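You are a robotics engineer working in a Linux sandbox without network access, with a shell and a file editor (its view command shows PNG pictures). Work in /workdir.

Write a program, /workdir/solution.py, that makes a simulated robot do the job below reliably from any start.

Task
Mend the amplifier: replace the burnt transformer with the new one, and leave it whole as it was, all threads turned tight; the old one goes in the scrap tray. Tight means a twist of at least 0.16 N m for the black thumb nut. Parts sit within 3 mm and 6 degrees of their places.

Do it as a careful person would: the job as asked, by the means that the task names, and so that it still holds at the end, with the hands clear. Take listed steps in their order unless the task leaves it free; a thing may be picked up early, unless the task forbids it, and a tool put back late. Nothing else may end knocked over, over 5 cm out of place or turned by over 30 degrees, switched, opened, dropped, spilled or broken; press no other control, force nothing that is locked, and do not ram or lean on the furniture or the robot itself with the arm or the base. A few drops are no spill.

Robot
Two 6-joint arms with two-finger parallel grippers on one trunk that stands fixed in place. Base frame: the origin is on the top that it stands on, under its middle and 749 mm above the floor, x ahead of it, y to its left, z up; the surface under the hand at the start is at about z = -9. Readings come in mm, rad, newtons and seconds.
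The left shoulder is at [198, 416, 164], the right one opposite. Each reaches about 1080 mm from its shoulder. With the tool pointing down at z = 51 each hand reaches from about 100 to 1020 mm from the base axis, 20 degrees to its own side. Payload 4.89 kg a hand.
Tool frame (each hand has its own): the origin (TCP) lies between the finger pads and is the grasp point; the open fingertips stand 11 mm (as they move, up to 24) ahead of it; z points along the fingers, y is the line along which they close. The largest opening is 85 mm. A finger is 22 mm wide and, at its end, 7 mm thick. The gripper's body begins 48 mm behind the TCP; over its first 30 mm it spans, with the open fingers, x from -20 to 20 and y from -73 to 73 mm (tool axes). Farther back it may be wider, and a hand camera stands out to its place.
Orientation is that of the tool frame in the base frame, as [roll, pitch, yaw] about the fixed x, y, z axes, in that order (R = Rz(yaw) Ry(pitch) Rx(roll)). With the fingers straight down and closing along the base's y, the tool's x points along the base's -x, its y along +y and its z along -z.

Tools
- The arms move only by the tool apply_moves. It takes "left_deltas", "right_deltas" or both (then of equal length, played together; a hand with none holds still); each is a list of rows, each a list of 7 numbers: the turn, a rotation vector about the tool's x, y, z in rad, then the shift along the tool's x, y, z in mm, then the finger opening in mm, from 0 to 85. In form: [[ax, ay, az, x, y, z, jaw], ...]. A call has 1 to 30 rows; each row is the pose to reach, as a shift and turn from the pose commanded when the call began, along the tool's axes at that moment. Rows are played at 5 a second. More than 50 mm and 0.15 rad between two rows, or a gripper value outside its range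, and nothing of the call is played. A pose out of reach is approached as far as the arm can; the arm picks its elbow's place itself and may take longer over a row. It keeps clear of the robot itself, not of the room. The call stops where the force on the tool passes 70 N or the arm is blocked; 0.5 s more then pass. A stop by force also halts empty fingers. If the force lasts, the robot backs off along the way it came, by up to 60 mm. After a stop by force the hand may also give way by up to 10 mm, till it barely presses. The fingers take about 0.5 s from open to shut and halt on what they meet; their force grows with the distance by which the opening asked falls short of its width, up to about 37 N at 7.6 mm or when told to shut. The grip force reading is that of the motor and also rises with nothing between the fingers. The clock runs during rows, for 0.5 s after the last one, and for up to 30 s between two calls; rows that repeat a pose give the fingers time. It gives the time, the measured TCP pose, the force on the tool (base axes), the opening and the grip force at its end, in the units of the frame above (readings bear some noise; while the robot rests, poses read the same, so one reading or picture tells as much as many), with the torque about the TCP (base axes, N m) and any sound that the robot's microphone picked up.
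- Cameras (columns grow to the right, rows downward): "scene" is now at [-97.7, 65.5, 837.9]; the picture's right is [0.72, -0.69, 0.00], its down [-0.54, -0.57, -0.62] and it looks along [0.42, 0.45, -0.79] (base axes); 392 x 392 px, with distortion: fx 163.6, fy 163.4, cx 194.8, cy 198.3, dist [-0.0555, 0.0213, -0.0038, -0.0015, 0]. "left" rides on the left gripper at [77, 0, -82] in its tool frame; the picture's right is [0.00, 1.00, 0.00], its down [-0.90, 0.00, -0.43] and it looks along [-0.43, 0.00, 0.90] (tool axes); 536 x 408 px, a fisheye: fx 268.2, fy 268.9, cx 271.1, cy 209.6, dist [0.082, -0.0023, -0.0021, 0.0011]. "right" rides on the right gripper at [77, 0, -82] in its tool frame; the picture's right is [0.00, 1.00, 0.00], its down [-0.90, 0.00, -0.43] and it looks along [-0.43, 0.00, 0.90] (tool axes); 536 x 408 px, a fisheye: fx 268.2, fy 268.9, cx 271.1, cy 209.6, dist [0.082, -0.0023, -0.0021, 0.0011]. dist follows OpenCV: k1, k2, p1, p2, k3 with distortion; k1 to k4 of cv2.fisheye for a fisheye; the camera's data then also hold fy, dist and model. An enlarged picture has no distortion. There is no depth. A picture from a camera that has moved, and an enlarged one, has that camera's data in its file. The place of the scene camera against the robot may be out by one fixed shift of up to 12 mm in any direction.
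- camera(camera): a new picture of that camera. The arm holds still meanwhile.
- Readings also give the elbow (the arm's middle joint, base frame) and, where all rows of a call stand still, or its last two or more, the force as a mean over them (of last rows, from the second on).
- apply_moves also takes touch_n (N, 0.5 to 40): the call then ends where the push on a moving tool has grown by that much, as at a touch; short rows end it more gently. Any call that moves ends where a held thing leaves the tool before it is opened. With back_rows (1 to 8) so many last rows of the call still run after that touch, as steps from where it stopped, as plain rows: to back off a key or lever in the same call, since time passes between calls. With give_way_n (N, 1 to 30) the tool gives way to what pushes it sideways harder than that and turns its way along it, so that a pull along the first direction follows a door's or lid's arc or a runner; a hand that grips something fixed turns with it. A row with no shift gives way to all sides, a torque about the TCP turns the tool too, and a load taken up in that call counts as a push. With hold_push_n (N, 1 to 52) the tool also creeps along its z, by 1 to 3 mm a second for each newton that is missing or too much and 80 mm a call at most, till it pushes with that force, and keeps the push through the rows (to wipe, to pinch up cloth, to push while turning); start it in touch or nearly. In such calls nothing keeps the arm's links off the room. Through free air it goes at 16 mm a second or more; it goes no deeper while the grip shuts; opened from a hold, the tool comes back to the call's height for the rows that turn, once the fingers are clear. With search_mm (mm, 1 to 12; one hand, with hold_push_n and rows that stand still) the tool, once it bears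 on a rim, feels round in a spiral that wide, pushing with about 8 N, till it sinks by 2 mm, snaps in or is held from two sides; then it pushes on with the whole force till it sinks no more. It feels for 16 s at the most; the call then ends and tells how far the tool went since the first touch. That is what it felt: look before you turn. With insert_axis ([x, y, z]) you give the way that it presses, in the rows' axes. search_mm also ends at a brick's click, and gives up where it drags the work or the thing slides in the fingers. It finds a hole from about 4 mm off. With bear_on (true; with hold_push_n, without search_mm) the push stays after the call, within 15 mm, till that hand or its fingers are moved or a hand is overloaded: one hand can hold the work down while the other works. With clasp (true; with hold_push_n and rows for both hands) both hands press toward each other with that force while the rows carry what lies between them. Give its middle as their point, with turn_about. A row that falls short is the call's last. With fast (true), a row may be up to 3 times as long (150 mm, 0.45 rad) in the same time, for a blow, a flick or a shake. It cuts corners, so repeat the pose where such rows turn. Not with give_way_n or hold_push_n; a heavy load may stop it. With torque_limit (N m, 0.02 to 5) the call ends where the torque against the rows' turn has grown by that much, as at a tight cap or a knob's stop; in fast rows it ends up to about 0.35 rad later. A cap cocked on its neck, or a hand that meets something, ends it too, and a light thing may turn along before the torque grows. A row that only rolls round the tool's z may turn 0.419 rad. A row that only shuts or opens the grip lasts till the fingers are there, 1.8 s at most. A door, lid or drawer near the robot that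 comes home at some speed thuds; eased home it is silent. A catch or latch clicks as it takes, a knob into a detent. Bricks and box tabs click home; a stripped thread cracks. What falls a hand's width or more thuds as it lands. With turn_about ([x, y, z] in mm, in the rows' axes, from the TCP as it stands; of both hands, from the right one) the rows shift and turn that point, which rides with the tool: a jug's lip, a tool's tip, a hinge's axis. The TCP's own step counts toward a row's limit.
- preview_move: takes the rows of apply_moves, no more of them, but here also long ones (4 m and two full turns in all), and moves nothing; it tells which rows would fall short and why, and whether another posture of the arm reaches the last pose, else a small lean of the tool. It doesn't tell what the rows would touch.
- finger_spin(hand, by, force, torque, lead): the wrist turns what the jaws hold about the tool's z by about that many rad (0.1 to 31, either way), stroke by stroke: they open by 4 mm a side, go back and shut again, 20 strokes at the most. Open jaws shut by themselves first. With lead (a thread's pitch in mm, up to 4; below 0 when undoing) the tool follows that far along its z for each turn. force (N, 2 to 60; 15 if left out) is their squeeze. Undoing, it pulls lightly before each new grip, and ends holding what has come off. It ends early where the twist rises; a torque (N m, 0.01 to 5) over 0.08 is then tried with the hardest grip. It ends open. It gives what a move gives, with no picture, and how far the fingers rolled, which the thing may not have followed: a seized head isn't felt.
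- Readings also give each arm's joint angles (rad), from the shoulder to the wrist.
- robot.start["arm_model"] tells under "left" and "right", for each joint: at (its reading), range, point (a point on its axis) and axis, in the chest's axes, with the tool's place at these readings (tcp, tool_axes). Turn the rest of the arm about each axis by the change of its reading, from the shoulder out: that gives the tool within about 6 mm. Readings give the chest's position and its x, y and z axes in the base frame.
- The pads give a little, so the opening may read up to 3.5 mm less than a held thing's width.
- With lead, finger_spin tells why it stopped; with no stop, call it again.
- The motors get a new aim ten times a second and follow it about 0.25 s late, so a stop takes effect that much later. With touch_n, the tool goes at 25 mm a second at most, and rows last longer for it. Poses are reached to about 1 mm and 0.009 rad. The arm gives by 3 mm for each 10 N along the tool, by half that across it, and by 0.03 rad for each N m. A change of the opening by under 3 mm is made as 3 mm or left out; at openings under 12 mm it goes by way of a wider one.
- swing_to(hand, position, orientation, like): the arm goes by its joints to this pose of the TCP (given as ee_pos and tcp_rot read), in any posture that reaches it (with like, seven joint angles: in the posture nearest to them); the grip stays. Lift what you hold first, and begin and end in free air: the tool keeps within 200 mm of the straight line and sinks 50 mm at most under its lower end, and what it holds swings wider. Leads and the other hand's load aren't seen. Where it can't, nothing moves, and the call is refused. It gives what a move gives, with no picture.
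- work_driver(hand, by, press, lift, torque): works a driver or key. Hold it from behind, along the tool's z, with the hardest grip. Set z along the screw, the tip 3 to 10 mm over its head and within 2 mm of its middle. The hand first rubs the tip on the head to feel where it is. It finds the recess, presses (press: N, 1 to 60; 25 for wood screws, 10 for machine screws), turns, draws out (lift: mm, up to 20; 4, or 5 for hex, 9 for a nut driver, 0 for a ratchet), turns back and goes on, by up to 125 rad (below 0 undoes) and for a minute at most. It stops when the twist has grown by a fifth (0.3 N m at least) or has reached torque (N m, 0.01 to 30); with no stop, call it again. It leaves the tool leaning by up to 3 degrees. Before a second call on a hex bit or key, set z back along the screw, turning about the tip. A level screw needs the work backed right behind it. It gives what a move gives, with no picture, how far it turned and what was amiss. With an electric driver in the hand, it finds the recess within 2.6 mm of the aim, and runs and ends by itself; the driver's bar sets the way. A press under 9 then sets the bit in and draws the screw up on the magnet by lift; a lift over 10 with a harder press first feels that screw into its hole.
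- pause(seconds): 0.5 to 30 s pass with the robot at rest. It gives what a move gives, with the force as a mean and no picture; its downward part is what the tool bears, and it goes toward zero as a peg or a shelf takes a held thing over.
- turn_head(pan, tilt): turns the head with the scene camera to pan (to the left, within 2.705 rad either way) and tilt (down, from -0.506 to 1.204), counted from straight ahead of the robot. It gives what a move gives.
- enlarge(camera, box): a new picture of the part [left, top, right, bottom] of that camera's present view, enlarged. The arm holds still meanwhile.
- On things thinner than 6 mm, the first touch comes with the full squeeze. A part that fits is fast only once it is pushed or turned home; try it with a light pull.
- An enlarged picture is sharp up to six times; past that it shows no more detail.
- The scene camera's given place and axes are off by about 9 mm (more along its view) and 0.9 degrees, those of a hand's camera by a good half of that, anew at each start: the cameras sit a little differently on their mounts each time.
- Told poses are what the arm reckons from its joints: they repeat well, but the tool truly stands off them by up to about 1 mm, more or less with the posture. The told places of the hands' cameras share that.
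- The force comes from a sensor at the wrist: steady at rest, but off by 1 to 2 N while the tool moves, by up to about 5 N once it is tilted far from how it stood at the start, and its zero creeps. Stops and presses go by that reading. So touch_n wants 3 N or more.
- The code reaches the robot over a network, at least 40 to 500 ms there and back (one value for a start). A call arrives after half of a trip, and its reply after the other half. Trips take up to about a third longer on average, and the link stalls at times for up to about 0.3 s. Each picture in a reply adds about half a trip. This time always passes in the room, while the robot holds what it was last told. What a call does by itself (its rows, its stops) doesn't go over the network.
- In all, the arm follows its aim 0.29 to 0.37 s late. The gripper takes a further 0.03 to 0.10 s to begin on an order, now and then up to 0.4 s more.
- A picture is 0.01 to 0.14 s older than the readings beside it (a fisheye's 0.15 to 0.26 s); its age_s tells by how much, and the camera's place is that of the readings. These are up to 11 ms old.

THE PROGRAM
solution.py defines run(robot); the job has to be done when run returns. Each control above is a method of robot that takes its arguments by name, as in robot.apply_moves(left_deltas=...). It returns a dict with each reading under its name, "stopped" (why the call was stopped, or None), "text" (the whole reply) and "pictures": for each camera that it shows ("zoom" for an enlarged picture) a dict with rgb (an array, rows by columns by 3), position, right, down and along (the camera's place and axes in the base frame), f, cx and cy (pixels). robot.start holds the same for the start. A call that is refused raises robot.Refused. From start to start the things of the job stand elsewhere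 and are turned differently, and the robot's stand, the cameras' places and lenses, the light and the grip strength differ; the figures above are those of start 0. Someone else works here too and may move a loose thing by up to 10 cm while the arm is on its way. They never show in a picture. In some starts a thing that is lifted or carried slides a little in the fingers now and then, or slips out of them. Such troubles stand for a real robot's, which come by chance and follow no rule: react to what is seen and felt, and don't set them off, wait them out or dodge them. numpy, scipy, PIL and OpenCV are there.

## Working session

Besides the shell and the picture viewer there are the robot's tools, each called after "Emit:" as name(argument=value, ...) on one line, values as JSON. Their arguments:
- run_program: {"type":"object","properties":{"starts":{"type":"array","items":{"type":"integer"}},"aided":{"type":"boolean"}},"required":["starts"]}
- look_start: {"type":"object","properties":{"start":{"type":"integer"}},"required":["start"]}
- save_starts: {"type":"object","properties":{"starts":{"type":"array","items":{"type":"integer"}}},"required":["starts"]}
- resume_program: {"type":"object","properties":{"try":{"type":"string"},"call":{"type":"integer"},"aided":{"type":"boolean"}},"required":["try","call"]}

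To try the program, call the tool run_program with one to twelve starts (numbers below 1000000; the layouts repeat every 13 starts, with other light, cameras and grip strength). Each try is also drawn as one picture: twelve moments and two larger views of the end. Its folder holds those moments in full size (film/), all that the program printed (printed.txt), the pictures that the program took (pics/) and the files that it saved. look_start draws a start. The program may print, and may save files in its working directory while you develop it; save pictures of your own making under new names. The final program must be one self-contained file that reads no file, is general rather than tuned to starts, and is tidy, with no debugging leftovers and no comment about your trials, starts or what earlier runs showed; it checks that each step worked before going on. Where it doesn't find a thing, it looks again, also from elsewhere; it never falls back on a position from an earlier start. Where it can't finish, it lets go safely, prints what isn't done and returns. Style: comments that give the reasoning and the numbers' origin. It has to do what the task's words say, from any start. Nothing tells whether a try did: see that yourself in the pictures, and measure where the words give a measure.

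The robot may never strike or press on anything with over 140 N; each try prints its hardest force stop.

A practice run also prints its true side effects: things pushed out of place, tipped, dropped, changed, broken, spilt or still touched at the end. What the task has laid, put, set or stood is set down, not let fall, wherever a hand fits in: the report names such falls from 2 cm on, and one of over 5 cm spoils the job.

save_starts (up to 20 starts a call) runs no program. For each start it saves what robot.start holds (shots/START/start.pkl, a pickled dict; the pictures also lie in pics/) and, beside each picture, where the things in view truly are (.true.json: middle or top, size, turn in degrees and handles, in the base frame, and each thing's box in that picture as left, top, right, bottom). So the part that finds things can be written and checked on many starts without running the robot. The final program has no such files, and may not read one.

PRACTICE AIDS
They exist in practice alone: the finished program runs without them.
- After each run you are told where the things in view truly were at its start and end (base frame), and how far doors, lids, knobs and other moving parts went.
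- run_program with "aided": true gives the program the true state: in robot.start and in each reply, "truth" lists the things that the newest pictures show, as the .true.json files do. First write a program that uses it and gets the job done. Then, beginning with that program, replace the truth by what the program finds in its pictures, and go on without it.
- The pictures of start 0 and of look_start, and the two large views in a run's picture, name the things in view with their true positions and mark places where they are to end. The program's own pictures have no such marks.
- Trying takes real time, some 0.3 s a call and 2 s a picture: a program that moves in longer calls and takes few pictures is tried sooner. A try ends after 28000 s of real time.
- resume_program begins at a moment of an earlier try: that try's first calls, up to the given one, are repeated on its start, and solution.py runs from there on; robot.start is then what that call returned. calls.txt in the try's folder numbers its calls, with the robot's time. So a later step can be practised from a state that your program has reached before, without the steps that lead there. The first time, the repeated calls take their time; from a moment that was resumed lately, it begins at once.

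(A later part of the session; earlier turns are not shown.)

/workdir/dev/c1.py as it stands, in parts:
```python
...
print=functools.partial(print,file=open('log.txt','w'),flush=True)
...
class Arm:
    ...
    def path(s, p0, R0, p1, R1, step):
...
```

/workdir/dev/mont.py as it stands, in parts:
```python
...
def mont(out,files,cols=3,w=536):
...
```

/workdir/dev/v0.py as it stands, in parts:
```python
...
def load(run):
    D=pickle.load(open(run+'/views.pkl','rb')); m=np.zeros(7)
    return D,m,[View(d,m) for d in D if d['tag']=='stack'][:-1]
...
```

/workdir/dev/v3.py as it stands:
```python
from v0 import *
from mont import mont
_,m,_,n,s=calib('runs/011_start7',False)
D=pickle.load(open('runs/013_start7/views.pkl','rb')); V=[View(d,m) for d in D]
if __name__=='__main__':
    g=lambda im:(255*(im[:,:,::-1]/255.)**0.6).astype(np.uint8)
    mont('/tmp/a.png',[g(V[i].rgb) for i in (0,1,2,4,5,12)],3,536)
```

View /tmp/a.png

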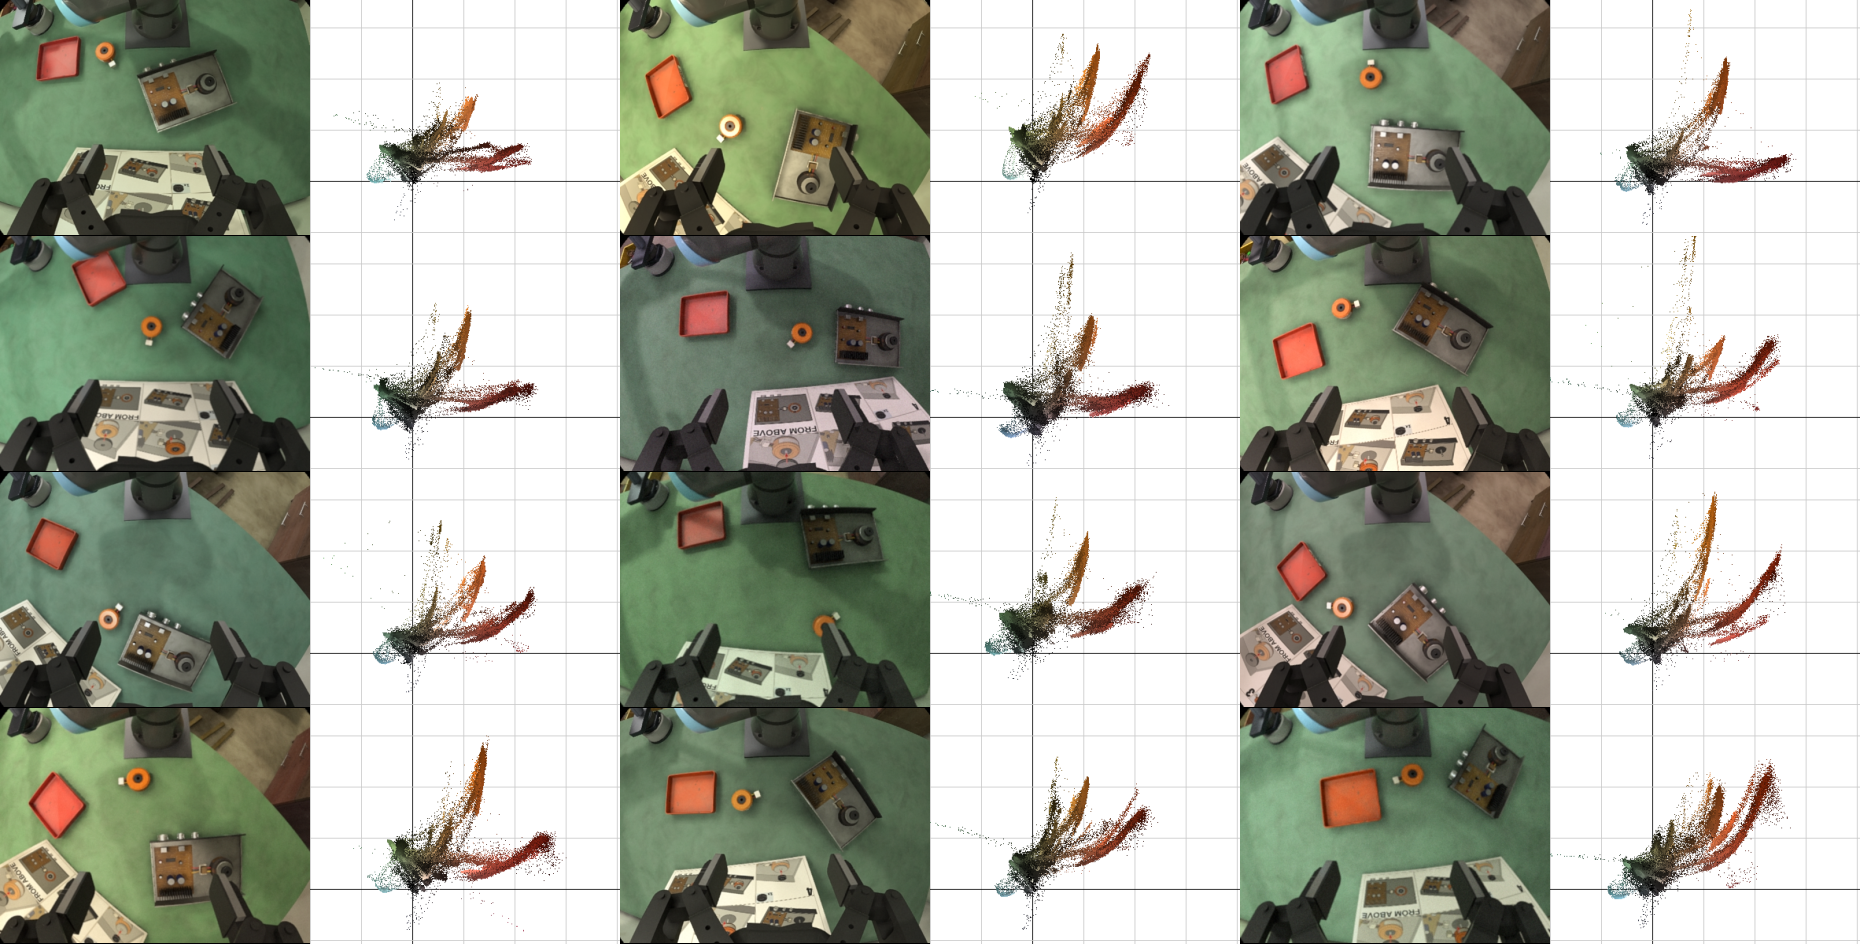

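```bash
cd /workdir && ls -la . dev src runs && cat dev/c1.py
```

```text
.:
total 40
drwxr-xr-x  8 agent agent 4096 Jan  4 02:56 .
drwxr-xr-x 22 root  root  4096 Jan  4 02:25 ..
drwxr-xr-x  2 agent agent 4096 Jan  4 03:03 dev
drwxr-xr-x  2 agent agent 4096 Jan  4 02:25 pics
drwxr-xr-x 24 agent agent 4096 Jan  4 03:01 runs
drwxr-xr-x 35 agent agent 4096 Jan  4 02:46 shots
-rw-r--r--  1 agent agent 4894 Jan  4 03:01 solution.py
drwxr-xr-x  2 agent agent 4096 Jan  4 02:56 src
drwxr-xr-x  3 agent agent 4096 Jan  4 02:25 start0

dev:
total 72
drwxr-xr-x 2 agent agent 4096 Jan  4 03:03 .
drwxr-xr-x 8 agent agent 4096 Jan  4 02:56 ..
-rw-r--r-- 1 agent agent 5474 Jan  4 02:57 c1.py
-rw-r--r-- 1 agent agent 1117 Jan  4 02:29 e1.py
-rw-r--r-- 1 agent agent  701 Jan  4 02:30 e2.py
-rw-r--r-- 1 agent agent  277 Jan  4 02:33 e3.py
-rw-r--r-- 1 agent agent 1489 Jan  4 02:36 e4.py
-rw-r--r-- 1 agent agent 1499 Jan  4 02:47 e5.py
-rw-r--r-- 1 agent agent 1122 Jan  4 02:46 e6.py
-rw-r--r-- 1 agent agent 1146 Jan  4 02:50 e7.py
-rw-r--r-- 1 agent agent 2519 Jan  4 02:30 lib0.py
-rw-r--r-- 1 agent agent  775 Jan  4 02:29 mont.py
-rw-r--r-- 1 agent agent 3548 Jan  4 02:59 v0.py
-rw-r--r-- 1 agent agent  516 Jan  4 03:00 v1.py
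-rw-r--r-- 1 agent agent 1515 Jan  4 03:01 v2.py
-rw-r--r-- 1 agent agent  316 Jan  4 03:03 v3.py
-rw-r--r-- 1 agent agent 2184 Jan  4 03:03 v4.py

runs:
total 96
drwxr-xr-x 24 agent agent 4096 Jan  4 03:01 .
drwxr-xr-x  8 agent agent 4096 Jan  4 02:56 ..
drwxr-xr-x  4 agent agent 4096 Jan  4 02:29 002_start7
drwxr-xr-x  4 agent agent 4096 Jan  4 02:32 003_start7
drwxr-xr-x  4 agent agent 4096 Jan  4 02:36 004_start7
drwxr-xr-x  4 agent agent 4096 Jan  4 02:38 005_start7
drwxr-xr-x  4 agent agent 4096 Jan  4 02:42 006_start7
drwxr-xr-x  4 agent agent 4096 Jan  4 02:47 008_start8
drwxr-xr-x  4 agent agent 4096 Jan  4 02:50 009_start7
drwxr-xr-x  4 agent agent 4096 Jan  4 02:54 010_start7
drwxr-xr-x  4 agent agent 4096 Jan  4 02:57 011_start2
drwxr-xr-x  4 agent agent 4096 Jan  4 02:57 011_start7
drwxr-xr-x  4 agent agent 4096 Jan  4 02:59 012_start10
drwxr-xr-x  4 agent agent 4096 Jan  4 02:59 012_start11
drwxr-xr-x  4 agent agent 4096 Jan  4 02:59 012_start12
drwxr-xr-x  4 agent agent 4096 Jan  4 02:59 012_start13
drwxr-xr-x  4 agent agent 4096 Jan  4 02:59 012_start14
drwxr-xr-x  4 agent agent 4096 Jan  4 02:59 012_start3
drwxr-xr-x  4 agent agent 4096 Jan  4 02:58 012_start4
drwxr-xr-x  4 agent agent 4096 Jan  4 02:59 012_start5
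drwxr-xr-x  4 agent agent 4096 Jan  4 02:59 012_start6
drwxr-xr-x  4 agent agent 4096 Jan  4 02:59 012_start8
drwxr-xr-x  4 agent agent 4096 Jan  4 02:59 012_start9
drwxr-xr-x  4 agent agent 4096 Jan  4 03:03 013_start7

src:
total 8
drwxr-xr-x 2 agent agent 4096 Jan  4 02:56 .
drwxr-xr-x 8 agent agent 4096 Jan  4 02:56 ..
import numpy as np, cv2, pickle, time
from scipy.spatial.transform import Rotation as Rot
np.set_printoptions(precision=2, suppress=True, linewidth=200)
import functools
print=functools.partial(print,file=open('log.txt','w'),flush=True)
UP = np.array([0,0,1.])
def unit(v): return v/np.linalg.norm(v)
def heading(a): return np.array([np.cos(a), np.sin(a), 0.])
def down(yaw, lean=0.0):
    return (Rot.from_euler('z', yaw) * Rot.from_euler('y', np.pi + lean)).as_matrix()
class Arm:
    def __init__(s, robot, hand):
        s.r = robot; s.h = hand; s.last = robot.start; s.jaw = 85.
        m = robot.start['arm_model'][hand]
        s.base = np.array(m['point'][0])*[1,1,0]
        s.side = float((np.array(m['tcp'])-m['point'][0]) @ m['axis'][1])
    def pose(s):
        return np.array(s.last[s.h+'_ee_pos']), Rot.from_euler('xyz', s.last[s.h+'_tcp_rot']).as_matrix()
    def neutral(s, p, axis):
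        w = (p - 242*axis - s.base)[:2]
        a = np.arctan2(w[1], w[0]) - np.arcsin(np.clip(s.side/np.linalg.norm(w), -1, 1))
        x = unit(np.cross(heading(a+np.pi/2), axis))
        return np.column_stack([x, np.cross(axis, x), axis])
    def roll(s, p, R):
        x = s.neutral(p, R[:,2]).T @ R[:,0]
        return np.arctan2(x[1], x[0])
    def rolled(s, p, axis, roll):
        return s.neutral(p, axis) @ Rot.from_euler('z', roll).as_matrix()
    def path(s, p0, R0, p1, R1, step):
        a0, a1 = s.roll(p0, R0), s.roll(p1, R1)
        r0, r1 = (np.linalg.norm((p - s.base)[:2]) for p in (p0, p1))
        def at(t):
            p = p0 + t*(p1-p0); out = (p - s.base)*[1,1,0]
            p = p + unit(out)*max(0, min(290, r0+t*(r1-r0)) - np.linalg.norm(out))
            return p, s.rolled(p, unit(R0[:,2]+t*(R1[:,2]-R0[:,2])), a0+t*(a1-a0))
        n = 1
        while True:
            P = [at(t) for t in np.linspace(0, 1, n+1)]
            worst = max(max(np.linalg.norm(b[0]-a[0])/step, Rot.from_matrix(a[1].T@b[1]).magnitude()/0.14) for a, b in zip(P, P[1:]))
            if worst <= 1: return P[1:]
            n = max(n+1, int(n*worst))
    def rows(s, P):
        p0, R0 = s.pose()
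        return [[*map(float, Rot.from_matrix(R0.T@R).as_rotvec()), *map(float, R0.T@(p-p0)), float(s.jaw)] for p, R in P]
    def go(s, p, R=None, step=40, **kw):
        p0, R0 = s.pose()
        P = s.path(p0, R0, np.array(p, float), R0 if R is None else R, step)
        for i in range(0, len(P), 20):
            s.last = s.r.apply_moves(**{s.h+'_deltas': s.rows(P[i:i+20])}, **kw)
            x = extra(s.last)
            if x: print('  !', x)
            if s.last['stopped']: break
        return s.last
    def say(s, tag=''):
        L = s.last; h = s.h
        print(tag, 't', L['time'], 'p', L[h+'_ee_pos'], 'rot', L[h+'_tcp_rot'], 'F', L[h+'_ft_force'], 'w', L[h+'_grip_width'], 'q', L[h+'_joint angles'], 'roll %.3f' % s.roll(*s.pose()))
def extra(r):
    return ' | '.join(l for l in r['text'].split('\n') if not l.startswith(('time','left_','right_','chest','head','left joints','right joints')))
def run(robot):
    L = Arm(robot, 'left'); Rr = Arm(robot, 'right'); V = []; T = {}
    def shot(tag, target=None, rad=60):
        p, R = L.pose()
        if target is None:
            r = robot.camera(camera='left'); pic = r['pictures']['left']
        else:
            d = R.T @ (target - p) - [78, 0, -81]
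            c = np.array([d[1], d @ [-0.903, 0, -0.43], d @ [-0.43, 0, 0.903]])
            th = np.arctan2(np.hypot(*c[:2]), c[2]); uv = 268.5*th*(1+0.082*th*th)*unit(c[:2]+1e-9) + [271, 210]
            h = 268.5*rad/np.linalg.norm(d)
            box = [float(v) for v in np.round([max(0,uv[0]-h), max(0,uv[1]-h), min(536,uv[0]+h), min(408,uv[1]+h)])]
            r = robot.enlarge(camera='left', box=box); pic = r['pictures']['zoom']
        for t in r['truth']:
            if 'centre' in t: T[t['name']] = t
        V.append(dict(tag=tag, pic=pic, p=p, R=R, jaw=L.last['left_grip_width'], truth=dict(T)))
    p, R = Rr.pose(); o = (p - Rr.base)*[1,1,0]
    Rr.go(p*[1,1,0] + [0,0,max(p[2], 340)])
    Rr.go(Rr.base + heading(0.7)*290 + [0,0,340]); Rr.say()
    p, R = L.pose(); L.say()
    if p[2] < 310: L.go([p[0], p[1], 310])
    for az in np.radians([48, -2, -52]):
        L.go(L.base + 340*heading(az) + 310*UP, down(az, 0.44)); L.say(); shot('survey')
    c = np.array(T['scrap tray']['centre']); az = np.arctan2(*(c-L.base)[1::-1]); R = down(az, 0.44)
    L.go(c + 260*UP - R@[78,0,-81], R); L.say(); shot('tray', c, 130)
    t = T['new transformer']; c = np.array(t['centre']) - 11*heading(np.radians(t['yaw'])); az = np.arctan2(*(c-L.base)[1::-1]); R = down(az, 0.44)
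    L.go(c + 210*UP - R@[78,0,-81], R); L.say(); shot('new', c, 65)
    n = np.array(T['black thumb nut']['centre']) + 7*UP; az = np.arctan2(*(n-L.base)[1::-1]); R = down(az, 0.44)
    L.go(n + 230*UP - R@[78,0,-81], R); L.say(); shot('over'); shot('stack', n-25*UP, 75)
    for roll, out, side, h in ((0, 75, 0, 70), (2.1, 10, 45, 70), (2.1, 0, 0, 40), (0, 0, 0, 80), (-2.1, 10, -45, 70), (-2.1, 0, 0, 40), (0,0,0,35)):
        p = n + out*heading(az) + side*heading(az+np.pi/2) + h*UP
        L.go(p, L.rolled(p, -UP, roll)); L.say(); shot('stack', n-25*UP, 65)
    L.jaw = 0.
    L.go(n + 32*UP); shot('stack', n-25*UP, 65)
    for k in range(2):
        L.go(n + 15*UP, step=1, touch_n=4); L.say('touch'); V.append(dict(tag='touch', p=L.pose()[0], F=L.last['left_ft_force']))
        L.go(n + 30*UP); L.say()
    pickle.dump(V, open('views.pkl', 'wb'))
```

```bash
cd /workdir && cat dev/v0.py && cat dev/mont.py
```

```text
import numpy as np, cv2, pickle, glob
from scipy.spatial.transform import Rotation as Rot
from scipy.optimize import least_squares
np.set_printoptions(precision=2, suppress=True, linewidth=200)
class View:
    def __init__(s, d, mount):
        s.pic=p=d['pic']; s.tp=d['p']; s.tR=d['R']; s.mount=mount; s.rgb=p['rgb']
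        s.img=cv2.GaussianBlur(np.log(p['rgb'].astype(np.float32)+20),(0,0),0.8)
    def frame(s):
        p=s.pic; A=np.column_stack([p['right'],p['down'],p['along']])
        return p['position']+s.tR@s.mount[:3], Rot.from_rotvec(s.tR@s.mount[3:6]).as_matrix()@A
    def project(s,P):
        o,A=s.frame(); c=(P-o)@A; p=s.pic
        return c[...,:2]/c[...,2:]*p['f']*(1+s.mount[6])+[p['cx'],p['cy']]
    def sample(s,uv):
        return cv2.remap(s.img,uv.astype(np.float32),None,cv2.INTER_LINEAR,borderMode=cv2.BORDER_REPLICATE)
A=np.linspace(0,2*np.pi,72,endpoint=False)
CIR=np.c_[np.cos(A),np.sin(A),0*A]; TAN=np.c_[-np.sin(A),np.cos(A),0*A]
def match(v,P,T,w):
    uv=v.project(P); t=v.project(P+0.1*T)-uv; n=np.c_[t[:,1],-t[:,0]]; n/=np.linalg.norm(n,axis=1)[:,None]
    k=np.arange(-w-1,w+1.01,0.5); c=v.sample(uv[:,None]+k[None,:,None]*n[:,None])
    g=np.linalg.norm(c[:,2:]-c[:,:-2],axis=2); k=k[1:-1]
    i=np.argmax((g*np.exp(-(k/w)**2))[:,1:-1],1)+1; r=np.arange(len(P))
    a,b,c=g[r,i-1],g[r,i],g[r,i+1]
    off=k[i]+0.5*np.clip(0.5*(a-c)/np.minimum(a-2*b+c,-1e-6),-1,1)
    return uv+off[:,None]*n,n,b
def load(run):
    D=pickle.load(open(run+'/views.pkl','rb')); m=np.zeros(7)
    return D,m,[View(d,m) for d in D if d['tag']=='stack'][:-1]
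def calib(run,usef=True,show=False):
    D,m,V=load(run); T=D[5]['truth']; n=np.array(T['black thumb nut']['centre']); s=T['amplifier chassis']['size'][0]/231
    zt=np.mean([d['p'][2] for d in D if d['tag']=='touch'])-24; n[2]=zt
    # coarse: per view 2D search
    obs=[]
    for v in V:
        P=np.r_[n+12.2*s*CIR,n+3.6*s*CIR[::2]];Tn=np.r_[TAN,TAN[::2]]
        uv=v.project(P); t=v.project(P+0.1*Tn)-uv; nn=np.c_[t[:,1],-t[:,0]]; nn/=np.linalg.norm(nn,axis=1)[:,None]
        g=cv2.GaussianBlur(v.img.mean(2),(0,0),1.2); gx=cv2.Sobel(g,-1,1,0)/8; gy=cv2.Sobel(g,-1,0,1)/8; mag=np.hypot(gx,gy)+0.02; gx/=mag; gy/=mag
        W=70; S=0
        for (u,w),(a,b) in zip(np.round(uv).astype(int),nn): S=S+abs(gx[w-W:w+W+1,u-W:u+W+1]*a+gy[w-W:w+W+1,u-W:u+W+1]*b)
        j,i=np.unravel_index(S.argmax(),S.shape); obs.append(v.project(n)+[i-W,j-W])
    x=np.r_[np.zeros(7),n[:2],12.2*s,3.6*s]
    pri=lambda x: np.r_[x[:3]/5,x[3:6]/0.01,x[6]/(0.01 if usef else 1e-6)]
    def r0(x):
        m[:]=x[:7]; return np.r_[np.concatenate([v.project(np.r_[x[7:9],zt])-o for v,o in zip(V,obs)]),pri(x)]
    x=least_squares(r0,x,x_scale='jac').x; r0(x)
    pts=lambda x: np.r_[x[7:9],zt]+np.r_[x[9]*CIR,x[10]*CIR[::2]]
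    for w in (5,3,3):
        M=[match(v,pts(x),np.r_[TAN,TAN[::2]],w) for v in V]
        def r1(x):
            m[:]=x[:7]; return np.r_[np.concatenate([((v.project(pts(x))-q)*nn).sum(1)*(b>0.02) for v,(q,nn,b) in zip(V,M)]),pri(x)]
        x=least_squares(r1,x,loss='soft_l1',f_scale=0.5,x_scale='jac').x; res=r1(x)
    sh=[]
    for v,(q,nn,b) in zip(V,M):
        e=((v.project(pts(x))-q)*nn).sum(1); d=np.linalg.lstsq(nn,e,rcond=None)[0]; sh.append(np.linalg.norm(d)*np.linalg.norm(v.frame()[0]-n)/v.pic['f'])
    print(run[-8:],'t',x[:3],'r',np.degrees(x[3:6]),'f %.4f'%x[6],'dxy',x[7:9]-n[:2],'R/s',x[9:]/s,'res',np.array(sh))
    return D,m,V,np.r_[x[7:9],zt],s
if __name__=='__main__':
    for run in sorted(glob.glob('runs/01[12]_*')): calib(run)
import sys,cv2,numpy as np
def mont(out,files,cols=3,w=536):
    ims=[]
    for f in files:
        im=cv2.imread(f) if isinstance(f,str) else f
        im=cv2.resize(im,(w,int(im.shape[0]*w/im.shape[1])),interpolation=cv2.INTER_AREA)
        if isinstance(f,str): cv2.putText(im,'/'.join(f.split('/')[-3:]).replace('pics/','').replace('.png',''),(3,12),0,0.4,(0,255,255),1)
        ims.append(im)
    rows=[]
    for i in range(0,len(ims),cols):
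        r=ims[i:i+cols]; h=max(m.shape[0] for m in r)
        r=[cv2.copyMakeBorder(m,0,h-m.shape[0],0,0,0) for m in r]+[np.zeros((h,w,3),np.uint8)]*(cols-len(r))
        rows.append(np.hstack(r))
    cv2.imwrite(out,np.vstack(rows))
if __name__=='__main__':
    mont(sys.argv[1],sys.argv[4:],int(sys.argv[2]),int(sys.argv[3]))
```

```bash
cd /workdir && cat dev/lib0.py && cat dev/v4.py && python3 - <<'E'
import pickle,sys,cv2
sys.path.insert(0,'dev')
from mont import mont
D=pickle.load(open('runs/012_start3/views.pkl','rb'))
ims=[d['pic']['rgb'][:,:,::-1].copy() for d in D if 'pic' in d]
mont('/tmp/a.png',ims,4,400)
for d in D[:1]+D[3:4]:
    print({k:v for k,v in d['pic'].items() if k!='rgb'})
print(D[5]['truth'])
E
```

```text
import numpy as np, cv2, pickle, time
from scipy.spatial.transform import Rotation as Rot
np.set_printoptions(precision=2, suppress=True, linewidth=200)

def down(yaw, lean=0.0):
    # yaw: azimuth of the tool's -x (the way the camera looks); lean>0 tips the fingers along that way
    return (Rot.from_euler('z', yaw) * Rot.from_euler('y', np.pi - lean)).as_matrix()

class Arm:
    def __init__(s, robot, hand):
        s.r = robot; s.h = hand; s.last = robot.start; s.jaw = min(85, robot.start[hand+'_grip_width'])
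    def pose(s):
        return np.array(s.last[s.h+'_ee_pos']), Rot.from_euler('xyz', s.last[s.h+'_tcp_rot']).as_matrix()
    def rows(s, p, R, step=40, rstep=0.14):
        p0, R0 = s.pose()
        if R is None: R = R0
        if p is None: p = p0
        d = R0.T @ (np.array(p, float) - p0); w = Rot.from_matrix(R0.T @ R).as_rotvec()
        n = max(1, int(np.ceil(max(np.linalg.norm(d)/step, np.linalg.norm(w)/rstep))))
        return [[*map(float, w*k/n), *map(float, d*k/n), float(s.jaw)] for k in range(1, n+1)]
    def play(s, rows, **kw):
        s.last = s.r.apply_moves(**{s.h+'_deltas': rows}, **kw)
        return s.last
    def go(s, p=None, R=None, step=40, **kw):
        while True:
            rows = s.rows(p, R, step)
            s.play(rows[:30], **kw)
            if s.last['stopped']: print('STOP', s.last['stopped']); break
            if len(rows) <= 30: break
        return s.last
    def grip(s, w):
        s.jaw = w
        return s.play([[0,0,0,0,0,0,float(w)]])
    def say(s, tag=''):
        L = s.last; h = s.h
        print(tag, 't', L['time'], 'p', L[h+'_ee_pos'], 'rot', L[h+'_tcp_rot'], 'F', L[h+'_ft_force'], 'T', L[h+'_torque'], 'w', L[h+'_grip_width'], 'gf', L[h+'_gripper_force'], 'q', L[h+'_joint angles'], L['stopped'])
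    def view(s, target, yaw, lean, dist, half=80):
        R = down(yaw, lean)
        along = R @ np.array([-0.43, 0, 0.903])
        s.go(np.array(target) - along*dist - R @ np.array([77, 0, -82]), R)
        return s.r.enlarge(camera=s.h, box=[271-half, 210-half, 271+half, 210+half])
    def zoom_tcp(s, half=90):
        return s.r.enlarge(camera=s.h, box=[271-half, 270-half, 271+half, 270+half])
def truth(r, *names):
    for t in r.get('truth', []):
        if 'centre' in t and any(n in t['name'] for n in names): print('   TRUE', t['name'], t['centre'], t['yaw'], t['tilt'], t['foot_top_z'])
def extra(r):
    return ' | '.join(l for l in r['text'].split('\n') if not l.startswith(('time','left_','right_','chest','head')))
from v3 import *
s=1.078
def tri(obs):
    r=least_squares(lambda P:np.concatenate([V[i].project(P)-uv for i,uv in obs.items()]),[450,450,20.]); return r.x,np.abs(r.fun).max()
def ring(views,c,r,w=(8,4,2,2),sel=None,fixc=False):
    x=np.r_[c,r].astype(float); x0=x.copy()
    for ww in w:
        M=[]
        for i in views:
            v=V[i]; q,nn,b=match(v,x[:3]+x[3]*CIR,TAN,ww); o=v.frame()[0]-x[:3]
            k=b>0.01
            if sel=='near': k&=(CIR@o>x[3])
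            M.append((v,q,nn,k))
        x=least_squares(lambda x:np.r_[np.concatenate([((v.project(x[:3]+x[3]*CIR)-q)*nn).sum(1)*k for v,q,nn,k in M]),(x-x0)[:2]*100*fixc],x,loss='cauchy',f_scale=.5).x
    return x
pad=ring([0,1,2,3],[536,486.5,8],26); print('pad',pad,pad[3]/s)
tip,e=tri({0:(239.5,363),1:(271,419),2:(161.5,345)}); print('tip',tip,e); x=ring([0,1,2,3],tip,2.1,(3,2,2)); print(x)
pts={'bwY':{0:(260,82.5),1:(203.5,84.5),2:(436.5,180)},'bwR':{0:(373,114),1:(338,84.5),2:(428,277)},'biY':{1:(203.5,93.5),2:(423,180)},'biR':{1:(338,93.5),2:(416,277)},'sfY':{0:(237,165),1:(206.5,162),2:(348,181)},'sfR':{0:(348,196),1:(332,162),2:(346,277.5)},'siY':{1:(215,162),2:(348,189.5)},'sbY':{1:(205,95),2:(419,181)},'botY':{1:(206,58),2:(432,158)}}
P={k:tri(o) for k,o in pts.items()}
mid=(P['bwY'][0]+P['bwR'][0])/2-pad[:3]; yaw=np.arctan2(mid[1],mid[0]); print('yaw',np.degrees(yaw)); R=Rot.from_euler('z',yaw).as_matrix()
for k,(p,e) in P.items(): print(k,(p-pad[:3])@R/s,'%.1f'%e)
print('tip',(tip-pad[:3])/s)
nv=[9,10,11]; hub=ring(nv,[374.8,288.5,24.5],12); print('hub',hub)
z0=-2.2
for r,z,sel in ((4,24.5,None),(11.2,24.5,None),(13.7,27,None),(24.5,27,None),(28,23.5,None),(28,3.5,'near')):
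    x=ring(nv+[12]*(sel=='near'),[*hub[:2],z0+z*s],r*s,(5,3,2),sel,True); print('toroid',r,z,'->',x[3]/s,(x[2]-z0)/s)
d=ring([6,7,8],[330,369.3,6.5],22.6); print('disc',d,d[3]/s,(d[2]-z0)/s)
for r,z,sel in ((3.9,8.4,None),(20.4,8.6,None),(21,8,'near'),(21,3,'near'),(21,0,'near')):
    x=ring([6,7,8],[*d[:2],z0+z*s],r*s,(4,3,2),sel,True); print('disc',r,z,'->',x[3]/s,(x[2]-z0)/s)
g=lambda im:(255*(im[:,:,::-1]/255.)**0.6).astype(np.uint8)
mont('/tmp/a.png',[g(V[i].rgb) for i in (6,7,8,9,10,11)],3,536)
{'position': array([263.7, 644.1, 416.6]), 'right': array([-0.7429,  0.6695,  0.0026]), 'down': array([0.6695, 0.7429, 0.0047]), 'along': array([ 0.0012,  0.0053, -1.    ]), 'f': 268.2, 'cx': 271.1, 'cy': 209.6, 'fy': 268.9, 'dist': array([ 0.082 , -0.0023, -0.0021,  0.0011]), 'model': 'fisheye', 'age_s': 0.237}
{'position': array([151.6, 202.3, 270.3]), 'right': array([ 9.213e-01,  3.889e-01, -3.000e-04]), 'down': array([ 0.3889, -0.9212,  0.0049]), 'along': array([ 0.0015, -0.0047, -1.    ]), 'f': 465.0, 'cx': 271.5, 'cy': 271.5, 'age_s': 0.235}
{'amplifier chassis': {'name': 'amplifier chassis', 'centre': [202.0, 623.0, 25.0], 'size': [246.0, 181.0, 55.0], 'yaw': -84.0, 'tilt': 0, 'foot_top_z': [-2.0, 53.0]}, 'new transformer': {'name': 'new transformer', 'centre': [454.0, 556.0, 12.0], 'size': [83.0, 59.0, 29.0], 'yaw': 124.0, 'tilt': 0, 'foot_top_z': [-2.0, 27.0]}, 'clamp disc': {'name': 'clamp disc', 'centre': [205.0, 680.0, 41.0], 'size': [45.0, 44.0, 9.0], 'yaw': -84.0, 'tilt': 0, 'foot_top_z': [37.0, 46.0]}, 'black thumb nut': {'name': 'black thumb nut', 'centre': [205.0, 680.0, 54.0], 'size': [27.0, 26.0, 14.0], 'yaw': 29.0, 'tilt': 0, 'foot_top_z': [47.0, 62.0]}, 'burnt transformer': {'name': 'burnt transformer', 'centre': [206.0, 668.0, 22.0], 'size': [83.0, 59.0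, 29.0], 'yaw': -84.0, 'tilt': 0, 'foot_top_z': [8.0, 37.0]}, 'dimmer switch': {'name': 'dimmer switch', 'centre': [251.0, -394.0, 26.0], 'size': [29.0, 15.0, 57.0], 'yaw': -85.0, 'tilt': 0, 'foot_top_z': [-2.0, 55.0]}, 'blue battery': {'name': 'blue battery', 'centre': [239.0, -539.0, 15.0], 'size': [22.0, 50.0, 34.0], 'yaw': 77.0, 'tilt': 0, 'foot_top_z': [-2.0, 32.0]}, 'lantern deck': {'name': 'lantern deck', 'centre': [366.0, -514.0, 17.0], 'size': [112.0, 112.0, 37.0], 'yaw': -80.0, 'tilt': 0, 'foot_top_z': [-2.0, 35.0]}, 'amplifier leaflet': {'name': 'amplifier leaflet', 'centre': [614.0, 334.0, 127.0], 'size': [408.0, 187.0, 258.0], 'yaw': -96.0, 'tilt': 0, 'foot_top_z': [-2.0, 256.0]}, 'scrap tray': {'name': 'scrap tray', 'centre': [152.0, 202.0, 10.0], 'size': [149.0, 124.0, 23.0], 'yaw': -84.0, 'tilt': 0, 'foot_top_z': [-2.0, 21.0]}}
```

View /tmp/a.png

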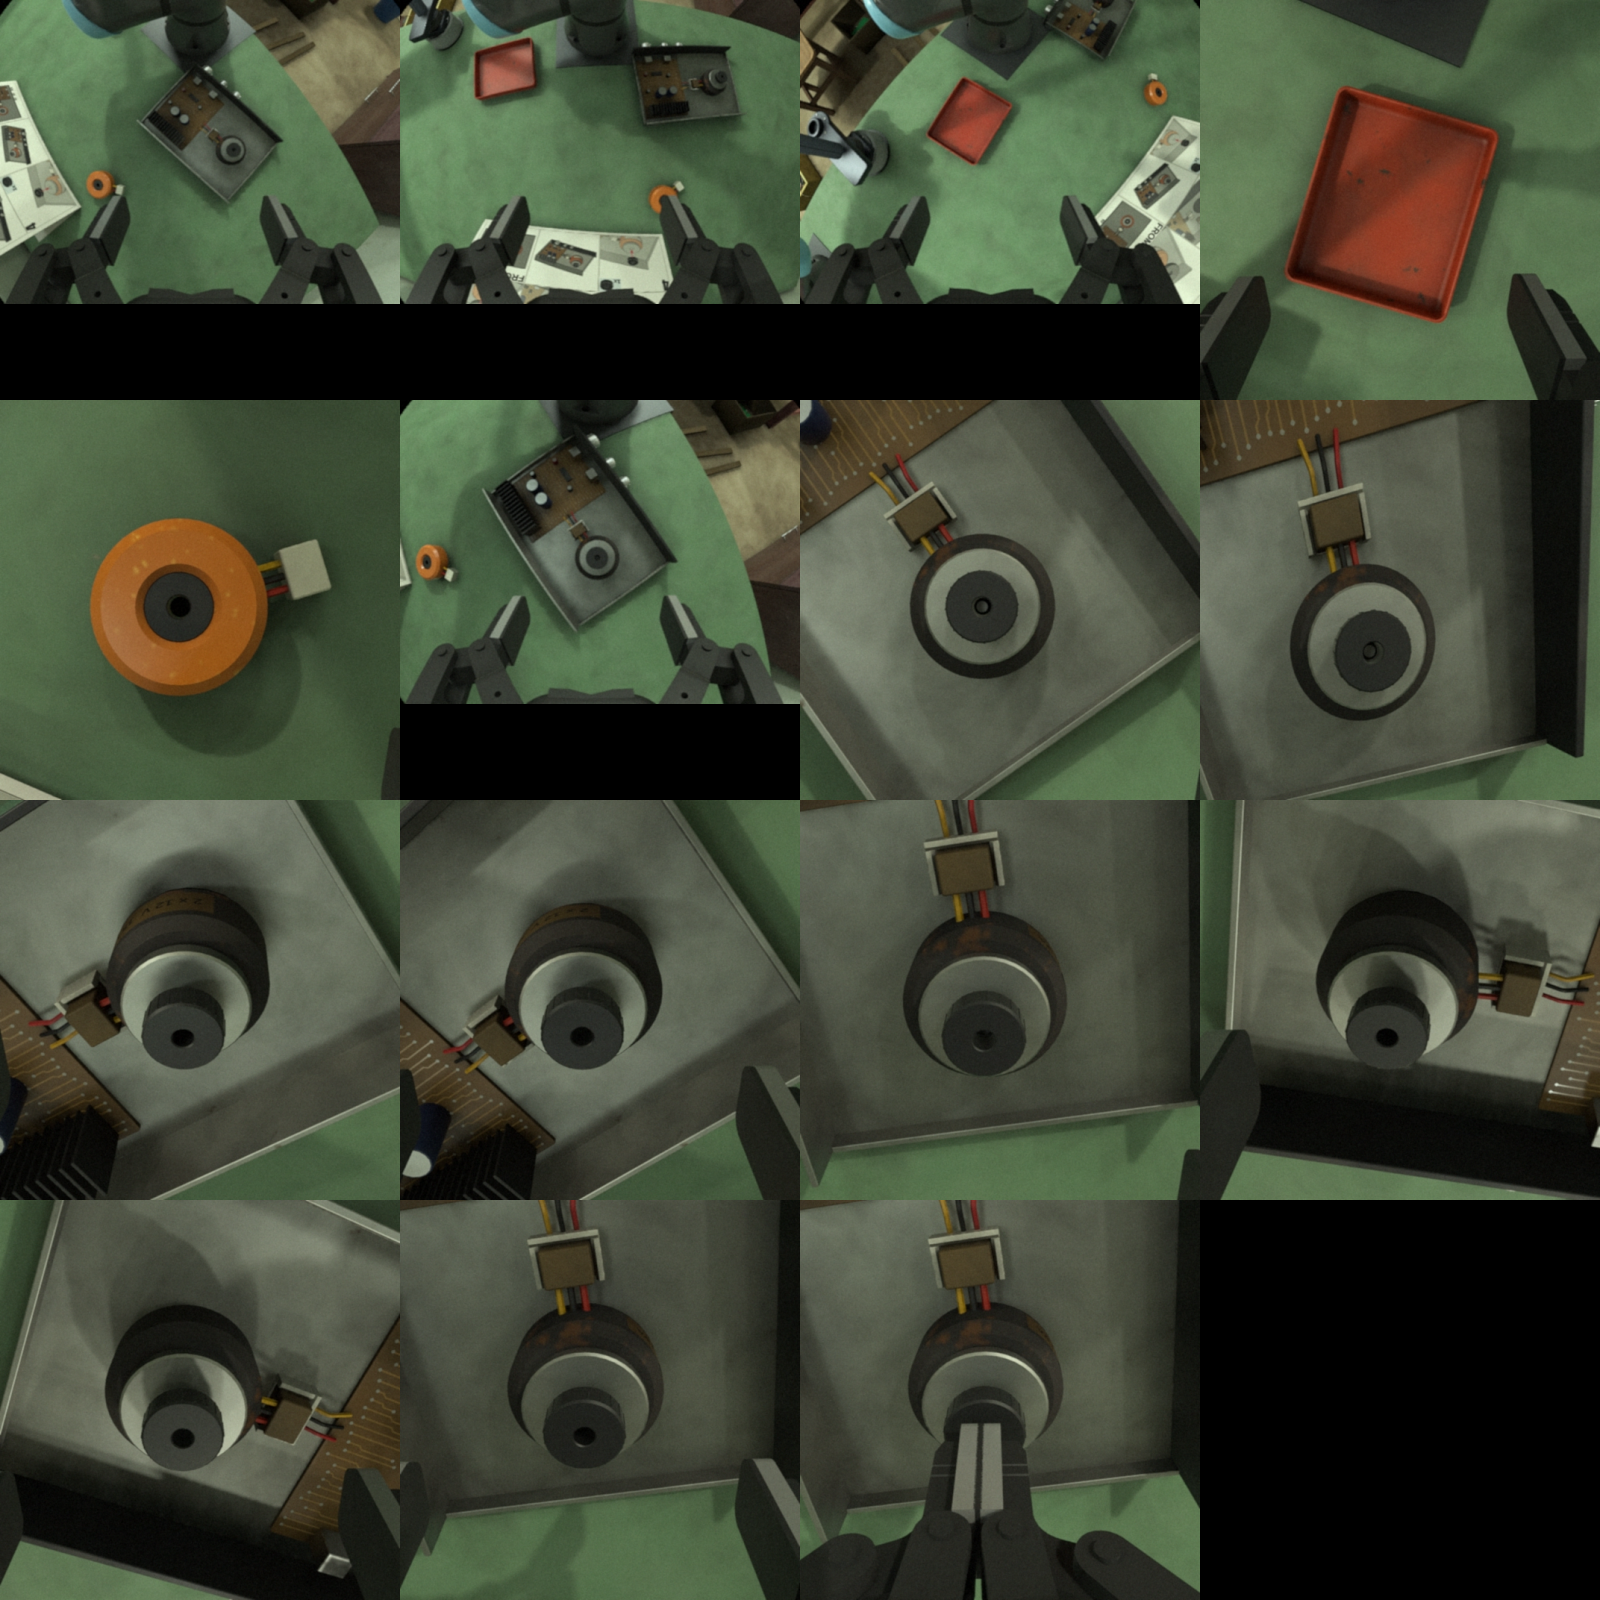

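```bash
cd /workdir && ls runs/005_start7/pics runs/009_start7/pics runs/010_start7/pics | grep png | tr '\n' ' ' && python3 - <<'E'
import pickle,sys,cv2,glob
sys.path.insert(0,'dev')
from mont import mont
D=pickle.load(open('runs/013_start7/views.pkl','rb'))
ims=[d['pic']['rgb'][:,:,::-1].copy() for d in D if 'pic' in d]
print([d['tag'] for d in D])
z=sorted(glob.glob('runs/009_start7/pics/*zoom*.png'))+sorted(glob.glob('runs/010_start7/pics/*zoom*.png'))
print(len(z))
mont('/tmp/a.png',[ims[i] for i in (0,1,2,4,5,6,7,10)]+z[:12],5,320)
E
```

```text
027_zoom.png 029_zoom.png 032_zoom.png 035_zoom.png 038_zoom.png 040_zoom.png 044_zoom.png 046_zoom.png 050_zoom.png 053_zoom.png 055_zoom.png 059_zoom.png 061_zoom.png 064_zoom.png 067_zoom.png 075_zoom.png 066_zoom.png 070_zoom.png 074_left.png 077_zoom.png 083_zoom.png 085_zoom.png 087_zoom.png 091_zoom.png 093_zoom.png 096_zoom.png 099_zoom.png 101_zoom.png 103_zoom.png 106_zoom.png 115_zoom.png 118_zoom.png 129_zoom.png 131_zoom.png 134_zoom.png 137_zoom.png ['stud', 'stud', 'stud', 'stud', 'nut', 'disc', 'disc', 'disc', 'disc', 'new', 'new', 'new', 'new']
19
```

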